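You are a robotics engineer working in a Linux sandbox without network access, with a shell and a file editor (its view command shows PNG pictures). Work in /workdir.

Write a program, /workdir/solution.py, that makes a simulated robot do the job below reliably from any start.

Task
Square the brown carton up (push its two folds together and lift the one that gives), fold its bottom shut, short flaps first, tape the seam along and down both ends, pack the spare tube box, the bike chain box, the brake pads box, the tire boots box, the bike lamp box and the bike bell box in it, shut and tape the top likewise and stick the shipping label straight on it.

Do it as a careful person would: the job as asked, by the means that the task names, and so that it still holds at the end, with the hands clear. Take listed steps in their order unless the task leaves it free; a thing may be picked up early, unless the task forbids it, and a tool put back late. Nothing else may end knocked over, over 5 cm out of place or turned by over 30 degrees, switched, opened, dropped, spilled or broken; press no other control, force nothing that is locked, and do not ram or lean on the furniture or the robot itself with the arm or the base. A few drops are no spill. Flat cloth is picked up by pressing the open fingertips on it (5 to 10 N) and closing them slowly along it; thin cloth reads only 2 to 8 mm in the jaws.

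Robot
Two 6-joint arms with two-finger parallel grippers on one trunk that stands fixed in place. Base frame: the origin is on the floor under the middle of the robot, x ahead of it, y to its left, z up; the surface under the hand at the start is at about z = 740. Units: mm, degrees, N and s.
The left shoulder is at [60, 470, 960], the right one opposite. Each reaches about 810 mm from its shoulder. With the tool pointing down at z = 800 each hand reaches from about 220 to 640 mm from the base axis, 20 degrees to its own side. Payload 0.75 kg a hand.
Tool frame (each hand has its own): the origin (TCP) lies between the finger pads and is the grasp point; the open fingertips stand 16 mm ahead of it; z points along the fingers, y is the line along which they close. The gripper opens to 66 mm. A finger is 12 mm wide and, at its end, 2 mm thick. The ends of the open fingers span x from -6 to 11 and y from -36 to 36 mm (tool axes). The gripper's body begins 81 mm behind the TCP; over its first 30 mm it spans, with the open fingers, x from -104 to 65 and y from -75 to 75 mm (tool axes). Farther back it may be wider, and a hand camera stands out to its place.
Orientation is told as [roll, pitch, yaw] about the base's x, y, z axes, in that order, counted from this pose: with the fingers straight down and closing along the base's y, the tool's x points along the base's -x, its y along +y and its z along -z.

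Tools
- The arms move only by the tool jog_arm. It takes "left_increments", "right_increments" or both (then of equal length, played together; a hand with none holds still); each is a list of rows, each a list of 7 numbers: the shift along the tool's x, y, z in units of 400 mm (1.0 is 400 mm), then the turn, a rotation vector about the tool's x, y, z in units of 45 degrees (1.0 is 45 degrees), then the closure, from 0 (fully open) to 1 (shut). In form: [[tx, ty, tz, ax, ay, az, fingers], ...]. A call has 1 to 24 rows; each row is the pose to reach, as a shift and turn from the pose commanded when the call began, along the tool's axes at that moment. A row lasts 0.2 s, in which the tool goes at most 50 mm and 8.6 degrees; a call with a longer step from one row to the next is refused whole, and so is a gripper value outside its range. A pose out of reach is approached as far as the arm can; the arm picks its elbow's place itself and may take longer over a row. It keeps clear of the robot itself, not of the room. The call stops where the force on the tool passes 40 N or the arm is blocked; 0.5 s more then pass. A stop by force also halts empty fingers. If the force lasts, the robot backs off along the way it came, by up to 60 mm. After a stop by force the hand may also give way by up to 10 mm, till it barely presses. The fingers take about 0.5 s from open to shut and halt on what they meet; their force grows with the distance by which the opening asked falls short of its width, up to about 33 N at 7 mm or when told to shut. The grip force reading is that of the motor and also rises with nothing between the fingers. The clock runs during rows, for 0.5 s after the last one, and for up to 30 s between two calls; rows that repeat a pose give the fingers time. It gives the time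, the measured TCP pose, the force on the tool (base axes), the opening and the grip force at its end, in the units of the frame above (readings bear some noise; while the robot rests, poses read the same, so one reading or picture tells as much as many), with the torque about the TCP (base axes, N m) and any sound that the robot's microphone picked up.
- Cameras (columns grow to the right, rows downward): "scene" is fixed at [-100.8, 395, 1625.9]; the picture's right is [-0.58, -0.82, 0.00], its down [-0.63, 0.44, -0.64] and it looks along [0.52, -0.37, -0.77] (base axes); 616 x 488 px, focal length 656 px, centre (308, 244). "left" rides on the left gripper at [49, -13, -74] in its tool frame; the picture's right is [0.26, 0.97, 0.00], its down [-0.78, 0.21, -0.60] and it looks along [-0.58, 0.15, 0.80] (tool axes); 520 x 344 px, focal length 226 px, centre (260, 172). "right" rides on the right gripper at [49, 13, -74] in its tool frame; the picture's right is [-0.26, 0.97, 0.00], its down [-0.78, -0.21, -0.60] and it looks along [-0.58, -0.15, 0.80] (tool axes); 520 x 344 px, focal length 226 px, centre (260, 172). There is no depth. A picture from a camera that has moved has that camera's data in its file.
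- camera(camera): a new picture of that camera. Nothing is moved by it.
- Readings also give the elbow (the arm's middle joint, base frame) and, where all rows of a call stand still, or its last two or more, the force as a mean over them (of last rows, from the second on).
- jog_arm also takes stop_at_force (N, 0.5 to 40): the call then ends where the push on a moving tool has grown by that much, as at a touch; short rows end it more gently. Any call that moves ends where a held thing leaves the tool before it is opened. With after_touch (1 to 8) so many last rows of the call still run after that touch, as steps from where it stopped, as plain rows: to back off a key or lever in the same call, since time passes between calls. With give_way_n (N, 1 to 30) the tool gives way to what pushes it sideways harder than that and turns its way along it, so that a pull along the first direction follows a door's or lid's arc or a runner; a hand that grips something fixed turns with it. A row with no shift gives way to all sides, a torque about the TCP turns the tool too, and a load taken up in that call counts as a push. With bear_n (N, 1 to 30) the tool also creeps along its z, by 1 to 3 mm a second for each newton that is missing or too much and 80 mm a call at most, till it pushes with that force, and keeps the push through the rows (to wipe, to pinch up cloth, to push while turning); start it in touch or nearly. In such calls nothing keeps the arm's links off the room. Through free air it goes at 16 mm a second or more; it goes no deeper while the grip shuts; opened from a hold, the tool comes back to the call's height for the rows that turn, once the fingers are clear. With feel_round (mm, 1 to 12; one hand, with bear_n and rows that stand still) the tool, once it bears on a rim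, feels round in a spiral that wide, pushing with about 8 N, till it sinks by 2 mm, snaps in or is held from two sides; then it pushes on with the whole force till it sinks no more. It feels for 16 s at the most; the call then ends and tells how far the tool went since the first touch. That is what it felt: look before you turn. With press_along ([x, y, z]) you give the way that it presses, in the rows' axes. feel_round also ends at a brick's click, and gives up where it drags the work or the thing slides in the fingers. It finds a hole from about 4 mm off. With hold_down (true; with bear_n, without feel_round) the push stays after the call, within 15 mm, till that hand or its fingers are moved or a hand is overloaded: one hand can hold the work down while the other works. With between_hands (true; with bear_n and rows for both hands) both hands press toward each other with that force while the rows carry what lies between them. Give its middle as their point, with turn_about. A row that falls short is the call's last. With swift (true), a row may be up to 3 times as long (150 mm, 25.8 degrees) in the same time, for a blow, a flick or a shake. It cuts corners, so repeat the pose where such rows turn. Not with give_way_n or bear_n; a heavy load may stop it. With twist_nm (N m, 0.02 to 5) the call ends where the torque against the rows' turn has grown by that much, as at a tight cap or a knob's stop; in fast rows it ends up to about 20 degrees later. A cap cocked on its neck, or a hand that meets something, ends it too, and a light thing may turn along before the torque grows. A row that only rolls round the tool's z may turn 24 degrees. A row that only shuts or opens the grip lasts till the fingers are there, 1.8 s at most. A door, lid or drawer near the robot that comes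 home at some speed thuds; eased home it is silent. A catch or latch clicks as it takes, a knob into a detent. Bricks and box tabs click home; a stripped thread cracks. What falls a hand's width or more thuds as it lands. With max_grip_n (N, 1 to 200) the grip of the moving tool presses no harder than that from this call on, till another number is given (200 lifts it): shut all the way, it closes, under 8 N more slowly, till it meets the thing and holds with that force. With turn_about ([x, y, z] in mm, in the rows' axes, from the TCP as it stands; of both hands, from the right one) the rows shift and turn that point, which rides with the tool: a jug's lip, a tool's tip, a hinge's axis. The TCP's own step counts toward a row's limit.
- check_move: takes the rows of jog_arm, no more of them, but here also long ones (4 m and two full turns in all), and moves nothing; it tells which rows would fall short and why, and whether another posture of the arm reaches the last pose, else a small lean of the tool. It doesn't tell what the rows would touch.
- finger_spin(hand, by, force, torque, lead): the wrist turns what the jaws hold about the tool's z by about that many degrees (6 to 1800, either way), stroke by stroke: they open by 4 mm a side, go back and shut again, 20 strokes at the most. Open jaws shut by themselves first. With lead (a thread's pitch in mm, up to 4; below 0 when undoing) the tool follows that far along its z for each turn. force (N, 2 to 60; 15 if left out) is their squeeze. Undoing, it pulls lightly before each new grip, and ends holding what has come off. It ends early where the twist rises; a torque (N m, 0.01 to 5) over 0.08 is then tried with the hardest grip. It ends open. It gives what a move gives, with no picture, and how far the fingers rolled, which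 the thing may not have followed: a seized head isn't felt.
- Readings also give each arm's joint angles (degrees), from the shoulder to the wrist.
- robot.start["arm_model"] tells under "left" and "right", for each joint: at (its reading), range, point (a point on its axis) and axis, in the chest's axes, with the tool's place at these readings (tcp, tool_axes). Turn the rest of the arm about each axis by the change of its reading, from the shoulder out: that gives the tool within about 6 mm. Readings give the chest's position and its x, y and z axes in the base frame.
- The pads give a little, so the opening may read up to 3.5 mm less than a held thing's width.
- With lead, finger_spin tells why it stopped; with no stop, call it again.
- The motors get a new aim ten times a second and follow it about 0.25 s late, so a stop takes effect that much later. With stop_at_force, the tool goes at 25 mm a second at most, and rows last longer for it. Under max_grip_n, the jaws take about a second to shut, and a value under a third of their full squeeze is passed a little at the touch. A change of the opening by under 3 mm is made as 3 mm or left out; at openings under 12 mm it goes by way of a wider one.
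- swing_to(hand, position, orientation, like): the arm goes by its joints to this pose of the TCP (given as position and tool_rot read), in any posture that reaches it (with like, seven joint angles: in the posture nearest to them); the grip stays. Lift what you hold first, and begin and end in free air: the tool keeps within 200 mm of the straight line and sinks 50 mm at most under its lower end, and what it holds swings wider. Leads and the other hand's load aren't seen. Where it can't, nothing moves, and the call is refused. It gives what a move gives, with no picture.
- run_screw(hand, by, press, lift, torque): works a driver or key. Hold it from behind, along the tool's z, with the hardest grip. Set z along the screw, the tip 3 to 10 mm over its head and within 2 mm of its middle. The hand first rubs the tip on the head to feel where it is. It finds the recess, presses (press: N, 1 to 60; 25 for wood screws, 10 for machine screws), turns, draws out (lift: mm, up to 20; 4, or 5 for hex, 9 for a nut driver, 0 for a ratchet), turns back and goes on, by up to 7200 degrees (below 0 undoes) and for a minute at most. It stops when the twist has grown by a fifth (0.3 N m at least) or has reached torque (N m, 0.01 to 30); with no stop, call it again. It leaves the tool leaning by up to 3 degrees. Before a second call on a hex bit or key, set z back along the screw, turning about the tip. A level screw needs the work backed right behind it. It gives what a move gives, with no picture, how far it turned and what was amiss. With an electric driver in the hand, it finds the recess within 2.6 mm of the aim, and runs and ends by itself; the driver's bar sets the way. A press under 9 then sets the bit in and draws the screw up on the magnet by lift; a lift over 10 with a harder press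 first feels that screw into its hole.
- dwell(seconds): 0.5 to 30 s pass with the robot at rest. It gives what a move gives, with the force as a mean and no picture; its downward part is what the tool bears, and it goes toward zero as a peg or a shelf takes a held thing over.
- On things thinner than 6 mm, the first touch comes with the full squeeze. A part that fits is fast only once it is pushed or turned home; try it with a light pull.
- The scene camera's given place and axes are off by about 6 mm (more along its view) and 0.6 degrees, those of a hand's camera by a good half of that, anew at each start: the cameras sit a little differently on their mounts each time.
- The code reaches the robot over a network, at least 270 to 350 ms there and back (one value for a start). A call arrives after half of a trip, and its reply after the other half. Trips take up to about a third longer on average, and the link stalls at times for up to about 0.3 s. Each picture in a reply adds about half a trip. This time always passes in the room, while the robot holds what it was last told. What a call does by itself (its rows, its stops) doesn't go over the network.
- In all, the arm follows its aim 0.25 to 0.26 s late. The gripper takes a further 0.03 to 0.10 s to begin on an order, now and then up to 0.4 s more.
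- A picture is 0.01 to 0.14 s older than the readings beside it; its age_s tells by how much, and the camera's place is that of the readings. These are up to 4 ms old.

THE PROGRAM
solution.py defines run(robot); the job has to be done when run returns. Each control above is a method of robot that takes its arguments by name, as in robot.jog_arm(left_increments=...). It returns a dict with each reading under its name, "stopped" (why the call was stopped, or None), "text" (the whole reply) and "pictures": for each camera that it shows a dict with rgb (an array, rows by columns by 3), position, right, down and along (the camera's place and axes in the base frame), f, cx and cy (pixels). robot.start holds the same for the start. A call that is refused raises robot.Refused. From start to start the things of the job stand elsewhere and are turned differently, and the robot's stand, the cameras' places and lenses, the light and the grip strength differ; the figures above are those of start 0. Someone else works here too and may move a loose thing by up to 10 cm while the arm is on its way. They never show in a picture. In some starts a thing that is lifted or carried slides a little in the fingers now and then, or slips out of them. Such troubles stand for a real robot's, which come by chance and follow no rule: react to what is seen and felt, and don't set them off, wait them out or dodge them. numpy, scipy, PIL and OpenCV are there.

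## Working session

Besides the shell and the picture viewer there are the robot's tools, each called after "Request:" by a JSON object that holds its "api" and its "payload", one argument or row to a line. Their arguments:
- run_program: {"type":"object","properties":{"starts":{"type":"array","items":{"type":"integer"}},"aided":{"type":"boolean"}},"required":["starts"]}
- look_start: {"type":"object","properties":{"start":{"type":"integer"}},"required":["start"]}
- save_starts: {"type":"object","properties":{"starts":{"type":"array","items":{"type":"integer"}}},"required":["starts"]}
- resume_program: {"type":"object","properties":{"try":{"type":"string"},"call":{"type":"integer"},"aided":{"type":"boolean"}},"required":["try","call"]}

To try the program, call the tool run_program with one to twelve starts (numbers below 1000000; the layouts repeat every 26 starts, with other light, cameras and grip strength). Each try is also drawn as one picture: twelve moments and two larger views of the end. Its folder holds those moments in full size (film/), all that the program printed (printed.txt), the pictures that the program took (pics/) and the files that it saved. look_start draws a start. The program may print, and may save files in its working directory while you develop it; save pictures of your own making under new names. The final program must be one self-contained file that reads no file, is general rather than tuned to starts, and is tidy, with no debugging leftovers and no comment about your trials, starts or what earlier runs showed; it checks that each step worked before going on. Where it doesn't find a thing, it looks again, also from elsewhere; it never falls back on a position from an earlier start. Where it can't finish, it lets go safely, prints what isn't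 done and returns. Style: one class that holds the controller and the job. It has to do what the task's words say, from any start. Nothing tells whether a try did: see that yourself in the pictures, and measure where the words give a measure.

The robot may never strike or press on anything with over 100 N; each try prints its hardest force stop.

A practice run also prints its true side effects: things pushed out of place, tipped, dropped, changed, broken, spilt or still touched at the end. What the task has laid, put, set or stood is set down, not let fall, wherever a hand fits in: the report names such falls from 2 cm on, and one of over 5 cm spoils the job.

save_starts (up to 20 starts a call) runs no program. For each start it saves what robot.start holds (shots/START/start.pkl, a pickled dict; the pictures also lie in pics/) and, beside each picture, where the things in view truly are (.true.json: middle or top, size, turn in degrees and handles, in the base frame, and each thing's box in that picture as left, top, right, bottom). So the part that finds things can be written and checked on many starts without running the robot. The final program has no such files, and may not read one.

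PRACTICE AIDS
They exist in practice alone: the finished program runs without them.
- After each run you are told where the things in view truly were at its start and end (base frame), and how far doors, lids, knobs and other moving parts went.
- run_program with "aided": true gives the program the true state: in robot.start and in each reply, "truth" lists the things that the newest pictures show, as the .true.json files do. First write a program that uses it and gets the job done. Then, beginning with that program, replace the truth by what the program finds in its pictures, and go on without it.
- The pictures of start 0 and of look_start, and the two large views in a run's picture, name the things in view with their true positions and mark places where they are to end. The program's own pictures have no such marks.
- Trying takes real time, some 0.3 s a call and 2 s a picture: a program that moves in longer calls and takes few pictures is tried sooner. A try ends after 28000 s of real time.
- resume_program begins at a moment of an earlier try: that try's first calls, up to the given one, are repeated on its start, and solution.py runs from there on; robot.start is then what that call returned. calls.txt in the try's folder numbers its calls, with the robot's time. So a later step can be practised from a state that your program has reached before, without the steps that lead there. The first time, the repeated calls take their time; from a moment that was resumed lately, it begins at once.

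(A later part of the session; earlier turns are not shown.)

```bash
cd /workdir; for f in e_sq4.py e_turn.py e_flap.py e_yaw.py e_long.py e_hold.py e_tape.py last.sh solution.py; do echo "#### $f"; cat $f; done
```

```text
#### e_sq4.py
from ctl import *
def run(robot):
    d=Ctl(robot,state='/workdir/runs/018_start21/sq140.pkl'); u=np.array([0,1,0.]); c=np.array([405,34,740.])
    def rot(v,a): a=np.radians(a); return u*(v[0]*np.cos(a)-v[1]*np.sin(a))+UP*(v[0]*np.sin(a)+v[1]*np.cos(a))
    def P(th,ph,s):
        a=np.radians(th); B=c+u*(-115-s)+UP*3.4
        return B+rot([232,-2],ph), B+rot([-160*np.cos(a)-2,160*np.sin(a)+.5],ph)
    def go(th,ph,s,tl,tr,F,**k):
        A,C=P(th,ph,s); n=unit(A-C)
        d.go(left=tip_at(A,chisel(-u,tl,-1)),right=tip_at(C,chisel(u,tr,1)),pl=-F*n,pr=F*n,v=10,w=3,**k)
    d.call('dwell',seconds=30)
    for th,ph in ((125,28),(110,13),(100,4),(90,0),(80,0),(70,0)):
        go(th,ph,70,np.interp(th,[90,110],[47,55]),55,0)
        if th<95: d.see('back %d'%th)
    d.call('dwell',seconds=10); d.see('')
    d.go(left=shift(d.aim('left'),[0,12,0]),right=shift(d.aim('right'),[0,-20,40]),v=10)
    d.go(left=shift(d.aim('left'),[0,20,120])); d.see('off'); d.save('off')
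#### e_turn.py
from geo import *
K0=pose([403.5,-35.5,823],np.c_[-UP,Y,X]); K1=shift(K0,[-10,0,85]); K2=turn(K1,ry(90)); K2[2,3]=871
def G(K,a=30,off=0,l=47):
    w=ry(-a)@X; return {h:press(K,[0,118*s,0],-s*Y,np.cross(Y,w),w*l,off) for h,s in (('left',1),('right',-1))}
def path(Ks):
    gs=[G(K) for K in Ks]; return dict(left=[g['left'] for g in gs],right=[g['right'] for g in gs])
U=np.linspace(0,1,10)[1:]
def run(robot):
    d=Ctl(robot,state='/workdir/runs/019_start21/off.pkl')
    d.go(**G(K0,off=40)); d.go(**G(K0,off=2),v=8); d.go(**G(K0),pl=-10*Y,pr=10*Y,n0=3)
    d.go(**G(K1),v=15); carton(d)
    d.go(**path([turn(K1,ry(90*u)) for u in U[:4]]),v=15); carton(d)
    d.go(**path([turn(K1,ry(90*u)) for u in U[4:]]),v=15); carton(d)
    d.go(**G(K2),v=8); carton(d); d.save('stood')
    d.go(pl=0,pr=0,n0=3);d.go(**G(K2,off=25),v=8); carton(d); d.save('free')
if __name__=='__main__':
    p=path([K0,K1]+[turn(K1,ry(90*u)) for u in U]+[K2]); print(p['left'][0][:3,2]*100,p['left'][-1][:3,2]*100)
    for h in SIDES: check(h,p[h])
#### e_flap.py
from geo import *
S=pose([395,-36,921.5])
def R(h,ang,side=-16):
    s=1 if h=='left' else -1
    return ry(side)@chisel(-s*Y,np.interp(ang,[0,90,130,160],[55,30,12,-8]),-s)
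rad=lambda ang:np.interp(ang,[60,120],[68,38])
def P(h,ang,r=None,off=0):
    s=1 if h=='left' else -1
    return on_flap(S,s*Y,ang,r or rad(ang),R(h,ang),along=ALONG*s*np.interp(ang,[30,90],[0,1]),off=off)
ALONG=15
def push(h,ang,M=.25):
    s=1 if h=='left' else -1
    return -flap_frame(S,s*Y,ang)[:3,2]*M*min(1,ang/45)/rad(ang)*1000
def both(angs,**k): return {h:[P(h,a,**k) for a in angs] for h in SIDES}
def run(robot):
    d=Ctl(robot,state='/workdir/runs/029_start21/free.pkl')
    d.go(left=shift(d.aim('left'),[0,30,60]),right=shift(d.aim('right'),[0,-30,60]))
    for h in SIDES: d.swing(h,P(h,0,off=60),0)
    d.go(**both([0],off=5),v=10)
    for a in (10,20,30,45,60,75,90,105,120,135,145,155,162):
        d.go(**both([a]),pl=push('left',a),pr=push('right',a),v=6)
        if a in (10,30,60,90,135,155,162): carton(d)
    d.call('dwell',seconds=30); carton(d)
    d.go(**both([150,135,120,100,80],r=38),pl=0,pr=0,v=8)
    d.go(**{h:shift(d.aim(h),[0,0,100]) for h in SIDES}); carton(d); d.save('short')
if __name__=='__main__':
    for h in SIDES:
        check(h,[P(h,a) for a in range(0,163,9)],carton_boxes(S,None,0),tips=False)
#### e_yaw.py
from geo import *
S0=pose([398.5,-35,921.5],rz(1)); S1=pose([395,-30,921.5],rz(45)); S2=pose([395,-30,921.5],rz(90))
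def plan(h,Sa,Sb,o):
    Ss=[blend(Sa,Sb,u) for u in np.linspace(0,1,7)]
    C={(a,f):[squeeze(Sa,o,a,f,off=40)]+[squeeze(S,o,a,f) for S in Ss]+[squeeze(Sb,o,a,f,off=40)] for a in range(-90,91,15) for f in (1,-1)}
    k,flip=best(h,C,W21); return C[k],flip
def yaw(d,Sa,Sb,o):
    P={h:plan(h,Sa,Sb,o*s) for h,s in (('left',1),('right',-1))}
    for h in SIDES: d.swing(h,shift(P[h][0][0],[0,0,60]),P[h][1])
    n=Sa[:3,:3]@o
    d.go(**{h:P[h][0][0] for h in SIDES}); d.go(**{h:P[h][0][1] for h in SIDES},v=6); d.go(pl=-4*n,pr=4*n,n0=2)
    n=Sb[:3,:3]@o
    d.go(**{h:P[h][0][2:-1] for h in SIDES},pl=-4*n,pr=4*n,v=8,w=3); d.go(pl=0,pr=0,n0=2); d.go(**{h:P[h][0][-1] for h in SIDES},v=10)
    d.go(**{h:shift(P[h][0][-1],[0,0,140]) for h in SIDES}); carton(d)
def run(robot):
    d=Ctl(robot,state='/workdir/runs/031_start21/short.pkl')
    d.go(left=shift(d.aim('left'),[0,100,0]),right=shift(d.aim('right'),[0,-100,0]))
    yaw(d,S0,S1,Y); yaw(d,S1,S2,X); d.save('yawed')
if __name__=='__main__':
    for h,s in (('left',1),('right',-1)): plan(h,S0,S1,Y*s); plan(h,S1,S2,X*s)
#### e_long.py
from geo import *
import e_yaw
S=pose([398,-30,921.5],rz(87.5))
def P(h,ang,off=0,f=None):
    s=1 if h=='left' else -1; o=S[:3,:3]@X*s
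    return on_flap(S,s*X,ang,np.interp(ang,[50,90],[68,50]),chisel(-o,np.interp(ang,[0,90],[58,45]),f or -s),off=off)
def push(h,ang):
    s=1 if h=='left' else -1
    return -flap_frame(S,s*X,ang)[:3,2]*np.interp(ang,[0,10,30,60],[0,.3,.3,.15])/np.interp(ang,[50,90],[68,50])*1000
def run(robot):
    d=Ctl(robot,state='/workdir/runs/034_start21/short.pkl')
    d.go(left=shift(d.aim('left'),[0,100,0]),right=shift(d.aim('right'),[0,-100,0]))
    e_yaw.yaw(d,e_yaw.S0,e_yaw.S1,Y); e_yaw.yaw(d,e_yaw.S1,e_yaw.S2,X); d.save('yawed')
    for h in SIDES:
        k,flip=best(h,{0:[P(h,a) for a in range(0,91,10)]},W21,show=1); d.swing(h,P(h,0,off=50),flip)
    d.go(**{h:P(h,0,off=4) for h in SIDES},v=10)
    for a in (10,20,30,45,60,75,90):
        d.go(**{h:P(h,a) for h in SIDES},pl=push('left',a),pr=push('right',a),v=6)
        if a in(10,30,60,90): carton(d)
    d.call('dwell',seconds=30); d.save('long90')
    d.go(**{h:[P(h,a) for a in (75,60,45)] for h in SIDES},pl=0,pr=0,v=8); d.go(**{h:P(h,45,off=60) for h in SIDES}); carton(d); d.save('long')
#### e_hold.py
from geo import *
S=pose([397,-30,923],rz(87.5)); t=S[:3,1]; GN=('red tape gun',)
def L(y,dz,tilt=35): return tip_at((S@[0,y,dz+3,1])[:3],fork(-t,tilt,1))
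H=gun_grasp(42,-55,3)
def g(y,z,n): return gun_at((S@[0,y,z+12,1])[:3],t,n)@H
def run(robot):
    d=Ctl(robot,state='/workdir/runs/035_start21/long.pkl')
    d.go(left=shift(d.aim('left'),[0,40,30]),right=shift(d.aim('right'),[0,-100,30]),gl=0)
    d.swing('right',pose([330,-400,1050],DOWN))
    G=pose([439,-351,769],rz(10)); H0=gun_grasp(28,-55,3)
    d.go(right=shift(G@H0,[-10,0,70]),gr=0.2); d.go(right=G@H0,v=15); d.go(gr=1,hold=5)
    d.load['right']=(0.3,(inv(H)@[10,0,0,1])[:3])
    d.go(right=shift(G@H0,[0,0,30]),v=10); d.go(right=shift(G@H0,[0,0,250]),v=15)
    d.go(right=shift(g(-110,120,-40),[0,-100,0]),w=4); d.see('gun','scene',GN); d.save('gun')
    d.swing('left',L(90,80),best('left',{0:[L(90,80),L(90,0)]})[1]); d.go(left=L(90,0),pl=-10*UP,v=8); carton(d); d.see('','left',GN); d.save('held')
    d.go(right=g(-105,30,-40)); d.go(right=g(-105,0,-40),v=6); d.see('touch','left',GN)
    d.pt['right']=(inv(H)@np.r_[ROLLER,1])[:3]; d.go(pr=-6*UP,n0=3); d.see('press','left',GN); carton(d)
    d.go(right=g(-50,0,-40),v=6); d.see('roll','left',GN); carton(d)
    d.go(right=g(-50,30,-40),pr=0,v=6); d.see('lift','left',GN); carton(d)
if __name__=='__main__':
    best('left',{0:[L(90,80),L(90,0)]}); best('right',{0:[g(-110,120,-40),g(-105,0,-40),g(-50,0,-40)]})
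#### e_tape.py
from geo import *
S=pose([397,-31,923],rz(87.5)); t=S[:3,1]; GN=('red tape gun',)
H=gun_grasp(40,-50,-2)
def g(y,z,n): return gun_at((S@[0,y,z,1])[:3],t,n)@H
def L0(y,dz,tilt=35): return tip_at((S@[0,y,dz+3,1])[:3],fork(-t,tilt,1))
def L(dz,y=-10): return tip_at((S@[60,y,dz+4,1])[:3],fork(-S[:3,0],60,-1))
def run(robot):
    d=Ctl(robot,state='/workdir/runs/035_start21/long.pkl')
    d.go(left=shift(d.aim('left'),[0,40,30]),right=shift(d.aim('right'),[0,-100,30]),gl=0)
    d.swing('right',pose([330,-400,1050],DOWN))
    G=pose([439,-351,769],rz(10)); H0=gun_grasp(15,-50,-2)
    for k in range(3):
        d.load['right']=None
        d.go(right=shift(G@H0,[-10,0,70]),gr=0.2); d.go(right=G@H0,v=15); d.go(gr=1,hold=5)
        d.load['right']=(0.3,(inv(H)@[10,0,0,1])[:3])
        d.go(right=shift(G@H0,[10,0,110]),v=10); d.log(d.r['right_finger_gap'],d.r['right_gripper_force'])
        if d.r['right_finger_gap']>15: break
    d.go(right=shift(G@H0,[0,0,250]),v=15)
    d.go(right=shift(g(-110,130,-40),[0,-100,0]),w=4); d.see('gun','scene',GN); d.log(d.true('right')[:3,3]); d.save('gun')
    d.swing('left',L0(90,80),best('left',{0:[L0(90,80),L0(90,0)]})[1]); d.go(left=L0(90,0),pl=-10*UP,v=8); d.save('held')
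    d.pt['right']=(inv(H)@np.r_[ROLLER,1])[:3]
    d.go(right=g(-100,40,-30)); d.go(right=g(-100,12,-30),v=5); d.go(pr=-4*UP,n0=2)
    d.go(right=g(-70,12,-30),v=1.5,pr=-4*UP+5*t,tag='slow');d.go(right=g(-20,12,-25),v=10,tag='fast'); d.go(pr=-4*UP,n0=2)
    d.go(left=shift(d.aim('left'),[-30,0,30]),pl=0,v=8); carton(d)
    d.go(left=shift(d.aim('left'),[0,200,0])); d.swing('left',shift(L(50),[0,60,0]),best('left',{0:[L(50),L(0)]})[1]); d.go(left=L(20)); d.go(left=L(0),pl=-15*UP,v=8); carton(d); d.save('mid')
    d.go(pr=-4*UP+5*t,n0=2); d.go(right=g(118,12,-22),v=6); carton(d); d.save('edge')
    d.go(right=[g(118+12*np.sin(a),12*np.cos(a),-22) for a in np.radians([30,60,90])],pr=-2*t-5*UP,v=3); carton(d)
    d.go(right=g(130,-30,-22),v=4); carton(d); d.go(right=g(130,-60,-22),v=4); carton(d);d.save('down')
    d.go(right=g(160,-60,-22),pr=0,v=4); carton(d); d.go(right=g(180,0,-22),v=6); carton(d)
#### last.sh
#!/bin/bash
# usage: last.sh [cols scale] : log + montage of the pictures of the newest run
R=$(ls -d runs/*_* | sort | tail -1); echo $R; cat $R/log.txt | grep -v '^  shot' | cut -c1-${W:-260}; grep -A9 Traceback $R/printed.txt | tail -n 6
python3 - "$R" "${1:-4}" "${2:-0.85}" "${3:-}" <<'P'
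import sys,glob,pickle,cv2,numpy as np
R,cols,sc=sys.argv[1],int(sys.argv[2]),float(sys.argv[3]); ims=[]
for f in sorted(glob.glob(R+'/shot_*.pkl')):
    S=pickle.load(open(f,'rb')); im=S['pic']['rgb'][:,:,::-1].copy()
    if S['cam']!='scene': im=im[::-1,::-1].copy()
    elif sys.argv[4]:
        x0,y0,x1,y1=map(int,sys.argv[4].split(',')); im=im[y0:y1,x0:x1]; im=cv2.resize(im,(520,int(520*im.shape[0]/im.shape[1])),interpolation=cv2.INTER_CUBIC)
    else: im=cv2.resize(im,(520,412),interpolation=cv2.INTER_AREA)
    im=cv2.resize(im,None,fx=sc,fy=sc,interpolation=cv2.INTER_CUBIC if sc>1 else cv2.INTER_AREA)
    cv2.putText(im,f.split('_')[-2]+' '+S['tag'],(3,14),0,0.5,(0,255,255),1); ims.append(im)
if ims:
    H=max(i.shape[0] for i in ims);W=max(i.shape[1] for i in ims)
    ims=[cv2.copyMakeBorder(i,0,H-i.shape[0],0,W-i.shape[1],0) for i in ims]
    while len(ims)%cols: ims.append(np.zeros_like(ims[0]))
    cv2.imwrite('v/a.png',np.vstack([np.hstack(ims[i:i+cols]) for i in range(0,len(ims),cols)]))
P
#### solution.py
import sys; sys.path.insert(0,'/workdir')
import warnings; warnings.simplefilter("ignore")
from e_tape import run
```

```bash
cd /workdir; for f in e_sq.py e_sq2.py e_sq3.py e_cal.py calfit2.py ortho.py mont.py; do echo "#### $f"; cat $f; done
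```

```text
#### e_sq.py
from ctl import *
def run(robot):
    d=Ctl(robot); u=np.array([0,1,0.]); c=np.array([405,35,740.])
    def L(off,dz=0,tilt=29):
        return tip_at(c+u*(117+off)+UP*dz,chisel(-u,tilt,-1))
    def C(th):
        a=np.radians(th); return c+u*(-115-160*np.cos(a))+UP*(3.4+160*np.sin(a))
    def R(th,off=0,dz=0,tilt=26):
        return tip_at(C(th)-u*(2+off)+UP*(dz+.5),chisel(u,tilt,1))
    def dirn(th): return unit(c+u*115+UP*3-C(th))
    d.swing('left',L(10,120)); d.swing('right',R(2,10,120))
    d.go(left=L(8,20),right=R(2,8,15),gl=1,gr=1); d.go(left=L(8,0),right=R(2,8),v=6)
    d.go(left=L(0),right=R(2),v=3)
    for F in (8,12,15,18,21,24,27):
        d.go(right=R(2),pl=-F*u,pr=F*u,n0=3); d.go(right=R(5),n0=3); d.see('F%d'%F)
        if d.truth['brown carton left wall']['now']>3: break
    d.go(right=[R(t) for t in (8,11,14)],v=4)
    for th,F in ((25,8),(45,6)):
        d.go(right=R(th),pl=-F*dirn(th)*[1,1,0],pr=F*dirn(th),v=8); d.see(str(th))
    d.save('half')
    d.go(right=R(45,15,0),pl=0,pr=0,v=8); d.see('rel'); d.call('dwell',seconds=3); d.see('rel')
#### e_sq2.py
from ctl import *
def run(robot):
    d=Ctl(robot,state='/workdir/runs/015_start21/half.pkl'); u=np.array([0,1,0.]); c=np.array([405,34,740.])
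    def rot(v,a): a=np.radians(a); return u*(v[0]*np.cos(a)-v[1]*np.sin(a))+UP*(v[0]*np.sin(a)+v[1]*np.cos(a))
    def P(th,ph,s):
        a=np.radians(th); B=c+u*(-115-s)+UP*3.4
        return B+rot([232,-2],ph), B+rot([-160*np.cos(a)-2,160*np.sin(a)+.5],ph)
    def go(th,ph,s,tl,tr,F,**k):
        A,C=P(th,ph,s); n=unit(A-C)
        d.go(left=tip_at(A,chisel(-u,tl,-1)),right=tip_at(C,chisel(u,tr,1)),pl=-F*n,pr=F*n,v=8,w=3,**k)
    go(60,0,15,29,33,3); go(75,0,40,34,42,3); go(85,0,70,45,48,3); go(92,0,80,48,50,2); d.see('92')
    d.save('sq92'); A,C=P(92,0,80)
    for k in (20,40,60):
        A,C=P(92-k/2,0,80); d.go(right=tip_at(C,chisel(u,50,1)),pl=0,pr=0,v=8); d.see('back %d'%(92-k/2))
#### e_sq3.py
from ctl import *
def run(robot):
    d=Ctl(robot,state='/workdir/runs/017_start21/sq92.pkl'); u=np.array([0,1,0.]); c=np.array([405,34,740.])
    def rot(v,a): a=np.radians(a); return u*(v[0]*np.cos(a)-v[1]*np.sin(a))+UP*(v[0]*np.sin(a)+v[1]*np.cos(a))
    def P(th,ph,s):
        a=np.radians(th); B=c+u*(-115-s)+UP*3.4
        return B+rot([232,-2],ph), B+rot([-160*np.cos(a)-2,160*np.sin(a)+.5],ph)
    def go(th,ph,s,tl,tr,F,**k):
        A,C=P(th,ph,s); n=unit(A-C)
        d.go(left=tip_at(A,chisel(-u,tl,-1)),right=tip_at(C,chisel(u,tr,1)),pl=-F*n,pr=F*n,v=10,w=3,**k)
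    go(95,8,80,52,52,2); go(100,18,70,55,55,2); d.see('100')
    go(110,25,70,55,55,2); go(120,32,70,55,55,2); d.see('120')
    go(130,38,70,55,55,2); go(140,44,70,55,55,2); d.see('140'); d.save('sq140')
    for th,ph in ((125,28),(110,13),(100,4),(90,0),(80,0),(70,0)):
        go(th,ph,70,55,55,0); d.see('back %d'%th)
#### e_cal.py
from dev import *
def poses(side,n,seed,c):
    rng=np.random.default_rng(seed); s=1 if side=='right' else -1; out=[]
    while len(out)<n:
        cam=np.array([rng.uniform(230,560),s*rng.uniform(-300,60),rng.uniform(950,1120)])
        a=unit(np.array(c)+rng.normal(0,30,3)*[1,1,0]-cam)
        Rc=axes(a,x=[np.cos(t:=rng.uniform(0,6.28)),np.sin(t),0])
        T=pose(cam,Rc)@np.linalg.inv(CAM[side]); u,_,vt=np.linalg.svd(T[:3,:3]); T[:3,:3]=u@vt
        q=ik(side,T)
        if not q or T[2,3]<870 or T[2,2]>-0.1: continue
        q=q[0]
        if margin(q)<6 or q[2]<25 or abs(q[3])>100 or abs(q[5])>150: continue
        out.append((T,q))
    o=[out.pop(0)]
    while out:
        i=np.argmin([np.abs(x[1]-o[-1][1]).max() for x in out]); o.append(out.pop(i))
    return o
def run(robot):
    d=Dev(robot); c=np.array(d.truth['brown carton']['centre'])+[0,-80,0]
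    home={'left':pose([330,400,1050],DOWN),'right':pose([330,-400,1050],DOWN)}
    d.go(**home); d.shot('scene')
    for h in SIDES:
        for T,q in poses(h,22,1,c):
            try: d.swing(h,T,q)
            except robot.Refused as e: d.log('refused',e); continue
            d.shot(h,'cal')
        d.swing(h,home[h],ik(h,home[h])[0])
    TL=pose([400,40,1000],axes([0,-1,0],x=[0,0,-1])); d.swing('left',TL,ik('left',TL)[0])
    d.go(gr=1,hold=3)
    T=pose([330,-10,1130],axes([0.3,0.6,-0.75],x=[0,-1,0])); d.swing('right',T,ik('right',T)[0]); d.shot('right','grip')
    for k in range(4):
        d.go(left=TL@pose([0,0,0],rz([0,45,90,90][k])),gl=[0,0,0,1][k],hold=3); d.shot('right','grip'); d.shot('scene')
#### calfit2.py
from calfit import *
D=pickle.load(open('cal.pkl','rb'))
def jac(h,q):
    T=fk(h,q); J=[]
    for i in range(6):
        d=np.zeros(6); d[i]=.01; U=fk(h,q+d); J.append(np.r_[(U[:3,3]-T[:3,3]),rotvec(U[:3,:3]@T[:3,:3].T)]/.01)
    return np.array(J).T
def grav(h,q):
    def U(q):
        T,(sh,el,wr),_=fk(h,q,True)
        return 9.81e-3*(0.8*(sh[2]+.7*(el[2]-sh[2]))+0.32*(el[2]+.35*(wr[2]-el[2]))+.41*(el[2]+.85*(wr[2]-el[2]))+.12*wr[2]+0.7*(wr+T[:3,:3]@[-8,0,85])[2])
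    return -np.array([(U(q+np.eye(6)[i]*.01)-U(q))/np.radians(.01) for i in range(6)])
for k,L in D.items():
    h=k[1]
    for s in L:
        s['G']=grav(h,s['q']); J=jac(h,s['q']); s['tau']=np.r_[np.array(s['F'])*1e-3*57.3,s['Tq']]@J
        s['e']=min(ik(h,s['cmd']),key=lambda x:np.abs(x-s['q']).sum())-s['q']
def predict(h,s,x,mode):
    dq=x[:6].copy()
    if 'g' in mode: dq+=x[12:18]*s['G']
    if 'b' in mode: dq+=x[18:24]*np.sign(s['G'])
    if 'f' in mode: dq+=x[24:30]*np.sign(s['tau'])
    if 's' in mode: dq+=x[30:36]*np.sin(np.radians(s['q']))+x[36:42]*np.cos(np.radians(s['q']))
    At=fk(h,s['q']+dq)@np.linalg.inv(fk(h,s['q']))@s['A']
    return At, At@np.linalg.inv(s['A'])@s['T0']@delta(x[6:12])
if __name__=='__main__':
  P,_,_=flat_edges([148,151,-238,-241,131.,127])
  for (st,h),L in D.items():
    L=[s for s in L if s['ok'].sum()>70 and s['rms']<.75 and np.linalg.norm(s['At'][:3,3]-s['A'][:3,3])<35]
    for mode in ('','g','gb','gbf','gbs'):
        def res(x):
            return np.concatenate([((proj(s['p'],predict(h,s,x,mode)[1],P[s['ok']])-s['m'][s['ok']])*s['n'][s['ok']]).sum(1) for s in L]+[x[:6]/3,x[6:9]/1,x[9:12]/.1,x[12:]/1])
        r=least_squares(res,np.zeros(42),loss='soft_l1',max_nfev=25); x=r.x
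        np.set_printoptions(precision=2)
        print(st,h,len(L),mode,'med %.2f rms %.2f'%(np.median(abs(r.fun[:-42])),r.fun[:-42].std()),'off',x[:6],'cam',x[6:12] if mode in('','gb') else '',*[(m,x[12+6*i:18+6*i]) for i,m in enumerate('gbf') if m in mode and mode!='gbs'])
#### ortho.py
import cv2,numpy as np,pickle,sys
from kin import *
from calfit import campose,proj,delta
from scipy.ndimage import map_coordinates
OFF={21:{'left':([-1.15,-0.16,-0.11,2.59,1.3,3.33],[-1.42,1.77,0.8,0.22,-0.18,-0.1]),'right':([-1.53,-0.29,0.52,3.99,-0.42,-3.84],[-1.28,-0.85,4,-0.23,-0.1,-0.07])}}
def truecam(S,st=21):
    p=S['pic'];T0=campose(p);u,_,vt=np.linalg.svd(T0[:3,:3]);T0[:3,:3]=u@vt;h=S['cam']
    if h=='scene': return T0
    q=np.delete(S['r'][h+'_joint angles'],2);o,c=OFF[st][h]
    return fk(h,q+o)@np.linalg.inv(fk(h,q))@T0@delta(np.array(c))
def ortho(S,F,xr,yr,res=2,st=21,grid=20):
    X,Y=np.meshgrid(np.arange(xr[0],xr[1],1/res),np.arange(yr[1],yr[0],-1/res))
    P=(F@np.c_[X.ravel(),Y.ravel(),0*X.ravel(),1+0*X.ravel()].T).T[:,:3]
    u=proj(S['pic'],truecam(S,st),P).reshape(*X.shape,2).astype(np.float32)
    im=cv2.remap(S['pic']['rgb'][:,:,::-1].copy(),u[...,0],u[...,1],cv2.INTER_CUBIC)
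    im=(255*(im/255.)**.7).astype(np.uint8)
    for x in range(int(np.ceil(xr[0]/grid))*grid,xr[1],grid):
        i=int((x-xr[0])*res); im[::3,i]=255; cv2.putText(im,str(x),(i+1,10),0,.33,(0,255,255))
    for y in range(int(np.floor(yr[1]/grid))*grid,yr[0],-grid):
        i=int((yr[1]-y)*res); im[i,::3]=255; cv2.putText(im,str(y),(1,i+10),0,.33,(0,255,255))
    return im
if __name__=='__main__':
    L=lambda n:pickle.load(open('runs/005_start21/shot_%03d_right.pkl'%n,'rb'))
    G=lambda z:pose([439,-351,z],rz(10))
    a=[ortho(L(n),G(z),(-170,180),(-80,80),2.6) for n,z in ((2,794),(5,794),(13,785),(7,794),(2,742),(13,742))]
    cv2.imwrite('v/a.png',np.vstack([np.hstack(a[i:i+2]) for i in (0,2,4)]))
#### mont.py
import sys,cv2,glob,numpy as np
out=sys.argv[1]; cols=int(sys.argv[2]); sc=float(sys.argv[3]); fs=sys.argv[4:]
ims=[]
for f in fs:
    im=cv2.imread(f)
    if 'left' in f or 'right' in f: im=im[::-1,::-1].copy()
    im=cv2.resize(im,None,fx=sc,fy=sc,interpolation=cv2.INTER_CUBIC if sc>1 else cv2.INTER_AREA)
    cv2.putText(im,f.split('/')[-1][:-4],(3,14),0,0.5,(0,255,255),1); ims.append(im)
H=max(i.shape[0] for i in ims);W=max(i.shape[1] for i in ims)
ims=[cv2.copyMakeBorder(i,0,H-i.shape[0],0,W-i.shape[1],0) for i in ims]
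while len(ims)%cols: ims.append(np.zeros_like(ims[0]))
cv2.imwrite(out,np.vstack([np.hstack(ims[i:i+cols]) for i in range(0,len(ims),cols)]))
```

View /workdir/start0/pics/000_scene.png

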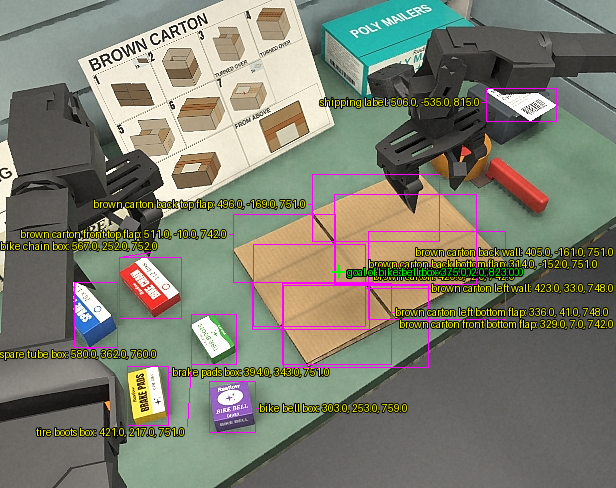

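```bash
cd /workdir; python3 - <<'P'
import pickle,glob
for f in (sorted(glob.glob('runs/035_start21/shot_*'))[-1],):
    S=pickle.load(open(f,'rb'))
    for t in S['truth']: print({k:v for k,v in t.items() if k not in('box',)})
    print(S['pic'].keys())
P
cat calfit.py | head -60; nproc; free -g | head -2
```

```text
{'name': 'brown carton', 'centre': [391.0, -112.0, 871.0], 'size': [230.0, 101.0, 4.0], 'yaw': -2.0, 'tilt': 90, 'foot_top_z': [821.0, 922.0]}
{'name': 'spare tube box', 'centre': [535.0, 345.0, 760.0], 'size': [105.0, 50.0, 40.0], 'yaw': -4.0, 'tilt': 0, 'foot_top_z': [740.0, 780.0]}
{'name': 'bike chain box', 'centre': [525.0, 240.0, 752.0], 'size': [100.0, 52.0, 24.0], 'yaw': 3.0, 'tilt': 0, 'foot_top_z': [740.0, 764.0]}
{'name': 'brake pads box', 'centre': [410.0, 350.0, 751.0], 'size': [75.0, 45.0, 22.0], 'yaw': 5.0, 'tilt': 0, 'foot_top_z': [740.0, 762.0]}
{'name': 'tire boots box', 'centre': [406.0, 246.0, 751.0], 'size': [70.0, 40.0, 22.0], 'yaw': -5.0, 'tilt': 0, 'foot_top_z': [740.0, 762.0]}
{'name': 'bike bell box', 'centre': [305.0, 240.0, 759.0], 'size': [55.0, 52.0, 38.0], 'yaw': -95.0, 'tilt': 0, 'foot_top_z': [740.0, 778.0]}
{'name': 'shipping label', 'centre': [490.0, -500.0, 815.0], 'size': [76.0, 114.0, 0.0], 'yaw': -90.0, 'tilt': 0, 'foot_top_z': [814.0, 816.0]}
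{'name': 'brown carton back bottom flap', 'centre': [402.0, 20.0, 948.0], 'handles': [[438.0, -6.0, 969.0]], 'moves': 'turns', 'axis': [1.0, -0.03, 0.0], 'pivot': [403.0, 51.0, 922.0], 'now': 50.4, 'shut_open': [90.0, 0.0]}
{'name': 'brown carton front bottom flap', 'centre': [392.0, -81.0, 948.0], 'handles': [[355.0, -55.0, 968.0]], 'moves': 'turns', 'axis': [-1.0, 0.03, 0.0], 'pivot': [391.0, -112.0, 922.0], 'now': 50.7, 'shut_open': [90.0, 0.0]}
{'name': 'brown carton back wall', 'centre': [403.0, 51.0, 871.0], 'moves': 'turns', 'axis': [0.0, 0.0, 1.0], 'pivot': [518.0, 45.0, 871.0], 'now': 92.4, 'shut_open': [90.0, 0.0]}
{'name': 'brown carton right bottom flap', 'centre': [474.0, -32.0, 911.0], 'handles': [[440.0, -55.0, 906.0]], 'moves': 'turns', 'axis': [-0.08, -1.0, 0.0], 'pivot': [514.0, -35.0, 918.0], 'now': 99.6, 'shut_open': [90.0, 0.0]}
{'name': 'brown carton left bottom flap', 'centre': [320.0, -30.0, 911.0], 'handles': [[354.0, -6.0, 905.0]], 'moves': 'turns', 'axis': [0.08, 1.0, 0.0], 'pivot': [280.0, -26.0, 918.0], 'now': 100.1, 'shut_open': [90.0, 0.0]}
{'name': 'brown carton right wall', 'centre': [514.0, -35.0, 871.0], 'moves': 'turns', 'axis': [0.0, 0.0, 1.0], 'pivot': [506.0, -115.0, 871.0], 'now': 87.6, 'shut_open': [90.0, 0.0]}
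{'name': 'brown carton left wall', 'centre': [280.0, -26.0, 871.0], 'moves': 'turns', 'axis': [0.0, 0.0, 1.0], 'pivot': [288.0, 53.0, 871.0], 'now': 87.6, 'shut_open': [90.0, 0.0]}
{'name': 'brown carton back top flap', 'centre': [403.0, 50.0, 780.0], 'handles': [[403.0, 50.0, 748.0]], 'moves': 'turns', 'axis': [-1.0, 0.03, 0.0], 'pivot': [403.0, 51.0, 821.0], 'now': 1.0, 'shut_open': [90.0, 0.0]}
{'name': 'brown carton front top flap', 'centre': [391.0, -112.0, 780.0], 'handles': [[391.0, -112.0, 748.0]], 'moves': 'turns', 'axis': [1.0, -0.03, 0.0], 'pivot': [391.0, -112.0, 821.0], 'now': 0.6, 'shut_open': [90.0, 0.0]}
dict_keys(['position', 'right', 'down', 'along', 'f', 'cx', 'cy', 'age_s', 'rgb'])
import cv2,numpy as np,pickle,glob,sys
from kin import *
from dev import rotvec
from scipy.optimize import least_squares
from scipy.ndimage import map_coordinates,gaussian_filter
def campose(p): return pose(p['position'],np.array([p['right'],p['down'],p['along']]).T)
def proj(p,T,P):
    d=(P-T[:3,3])@T[:3,:3]; return d[:,:2]/d[:,2:]*p['f']+[p['cx']-.5,p['cy']-.5]
def delta(x): return pose(x[:3],Rot.from_rotvec(x[3:6],degrees=True).as_matrix())
def flat_edges(g):
    # g: y_left flap side, y_left wall, y_right flap side, y_right wall, long half, short half, slot l, slot r
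    zl=lambda y: 747+(150-y)*5.6/160
    E=[]
    for s in (1,-1):
        X=lambda v:405+s*v
        E.append(([X(g[4]),-12,752.5],[X(g[4]),-236,752.5],[s,0,0]))
        E.append(([X(55),g[2],752.5],[X(128),g[2],752.5],[0,-1,0]))
        E.append(([X(g[4]),146,743],[X(g[4]),0,743],[s,0,0]))
        E.append(([X(55),g[0],746],[X(124),g[0],746],[0,1,0]))
    E.append(([358,g[3],751],[452,g[3],751],[0,-1,0])); E.append(([358,g[1],746],[452,g[1],746],[0,1,0]))
    P=[];D=[];N=[]
    for a,b,n in E:
        a=np.array(a,float);b=np.array(b,float);k=16
        P+=list(a+(b-a)*np.linspace(.03,.97,k)[:,None]);D+=[unit(b-a)]*k;N+=[n]*k
    return np.array(P),np.array(D),np.array(N,float)
def feat(p):
    im=gaussian_filter(p['rgb'].astype(float),(0.7,0.7,0)); s=im.sum(2)+10
    return (im[...,0]-im[...,1])/s, s
def fit(p,T,g,Rs=(25,12,5,3)):
    f,s=feat(p); dark=cv2.dilate(((s<210)).astype(np.uint8),np.ones((5,5)))
    dark=cv2.dilate(cv2.morphologyEx((s<200).astype(np.uint8),cv2.MORPH_OPEN,np.ones((7,7))),np.ones((7,7)))
    P,D,N=flat_edges(g)
    for R in Rs:
        u=proj(p,T,P); t=proj(p,T,P+D)-u; t/=np.linalg.norm(t,axis=1)[:,None]; n=np.c_[-t[:,1],t[:,0]]
        n*=np.sign(((proj(p,T,P+N)-u)*n).sum(1))[:,None]
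        o=np.arange(-R,R+.1,.5); Q=u[:,None]+o[None,:,None]*n[:,None]
        S=lambda im,Q:map_coordinates(im,[Q[...,1],Q[...,0]],order=1,mode='constant',cval=np.nan)
        gr=S(f,Q-n[:,None])-S(f,Q+n[:,None]); gr[~(S(dark.astype(float),Q)<.01)]=0; gr=np.nan_to_num(gr)
        i=gr.argmax(1); ok=(gr.max(1)>0.03)&(i>0)&(i<len(o)-1); i=np.clip(i,1,len(o)-2); k=np.arange(len(i))
        a,b,c=gr[k,i-1],gr[k,i],gr[k,i+1]; ok&=(a>0)&(c>0); off=o[i]+.25*(a-c)/np.minimum(a-2*b+c,-1e-9)
        m=u+off[:,None]*n
        res=lambda x:np.r_[((proj(p,T@delta(x),P[ok])-m[ok])*n[ok]).sum(1),x[:3]/20,x[3:]/5]
        r=least_squares(res,np.zeros(6),loss='cauchy',f_scale=R/6); T=T@delta(r.x)
    J=r.jac; sd=np.sqrt(np.diag(np.linalg.inv(J.T@J)))*.4
    return T,ok,m,n,np.sqrt(np.mean(np.minimum(r.fun[:-6]**2,4))),sd
if __name__=='__main__':
    g=np.array([148,151,-238,-241,131.,127])
    out={}
    for st in (21,22,23):
      for h in ('left','right'):
        L=[]
        for f in sorted(glob.glob(f'runs/006_start{st}/shot_*_{h}.pkl')):
            S=pickle.load(open(f,'rb'))
            if S['tag']!='cal': continue
            p=S['pic'];T0=campose(p);u,_,vt=np.linalg.svd(T0[:3,:3]);T0[:3,:3]=u@vt
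            T,ok,m,n,rms,sd=fit(p,T0,g)
            A=pose(S['r'][h+'_position'],rpy(S['r'][h+'_tool_rot'])); At=T@np.linalg.inv(T0)@A
            q=np.delete(S['r'][h+'_joint angles'],2)
            if st==21: print(h[0],ok.sum(),'%.2f'%rms,'sd',sd[:3].max().round(1),'tcp',At[:3,3]-A[:3,3],'rot base',rotvec(At[:3,:3]@A[:3,:3].T),'tool',rotvec(A[:3,:3].T@At[:3,:3]),q.round())
            L.append(dict(p={k:v for k,v in p.items() if k!='rgb'},T0=T0,A=A,At=At,q=q,ok=ok,m=m,n=n,rms=rms,sd=sd,F=S['r'][h+'_wrist_force'],Tq=S['r'][h+'_ft_torque'],cmd=S['cmd'][h],f=f))
2
               total        used        free      shared  buff/cache   available
Mem:               3           0           3           0           0           3
```

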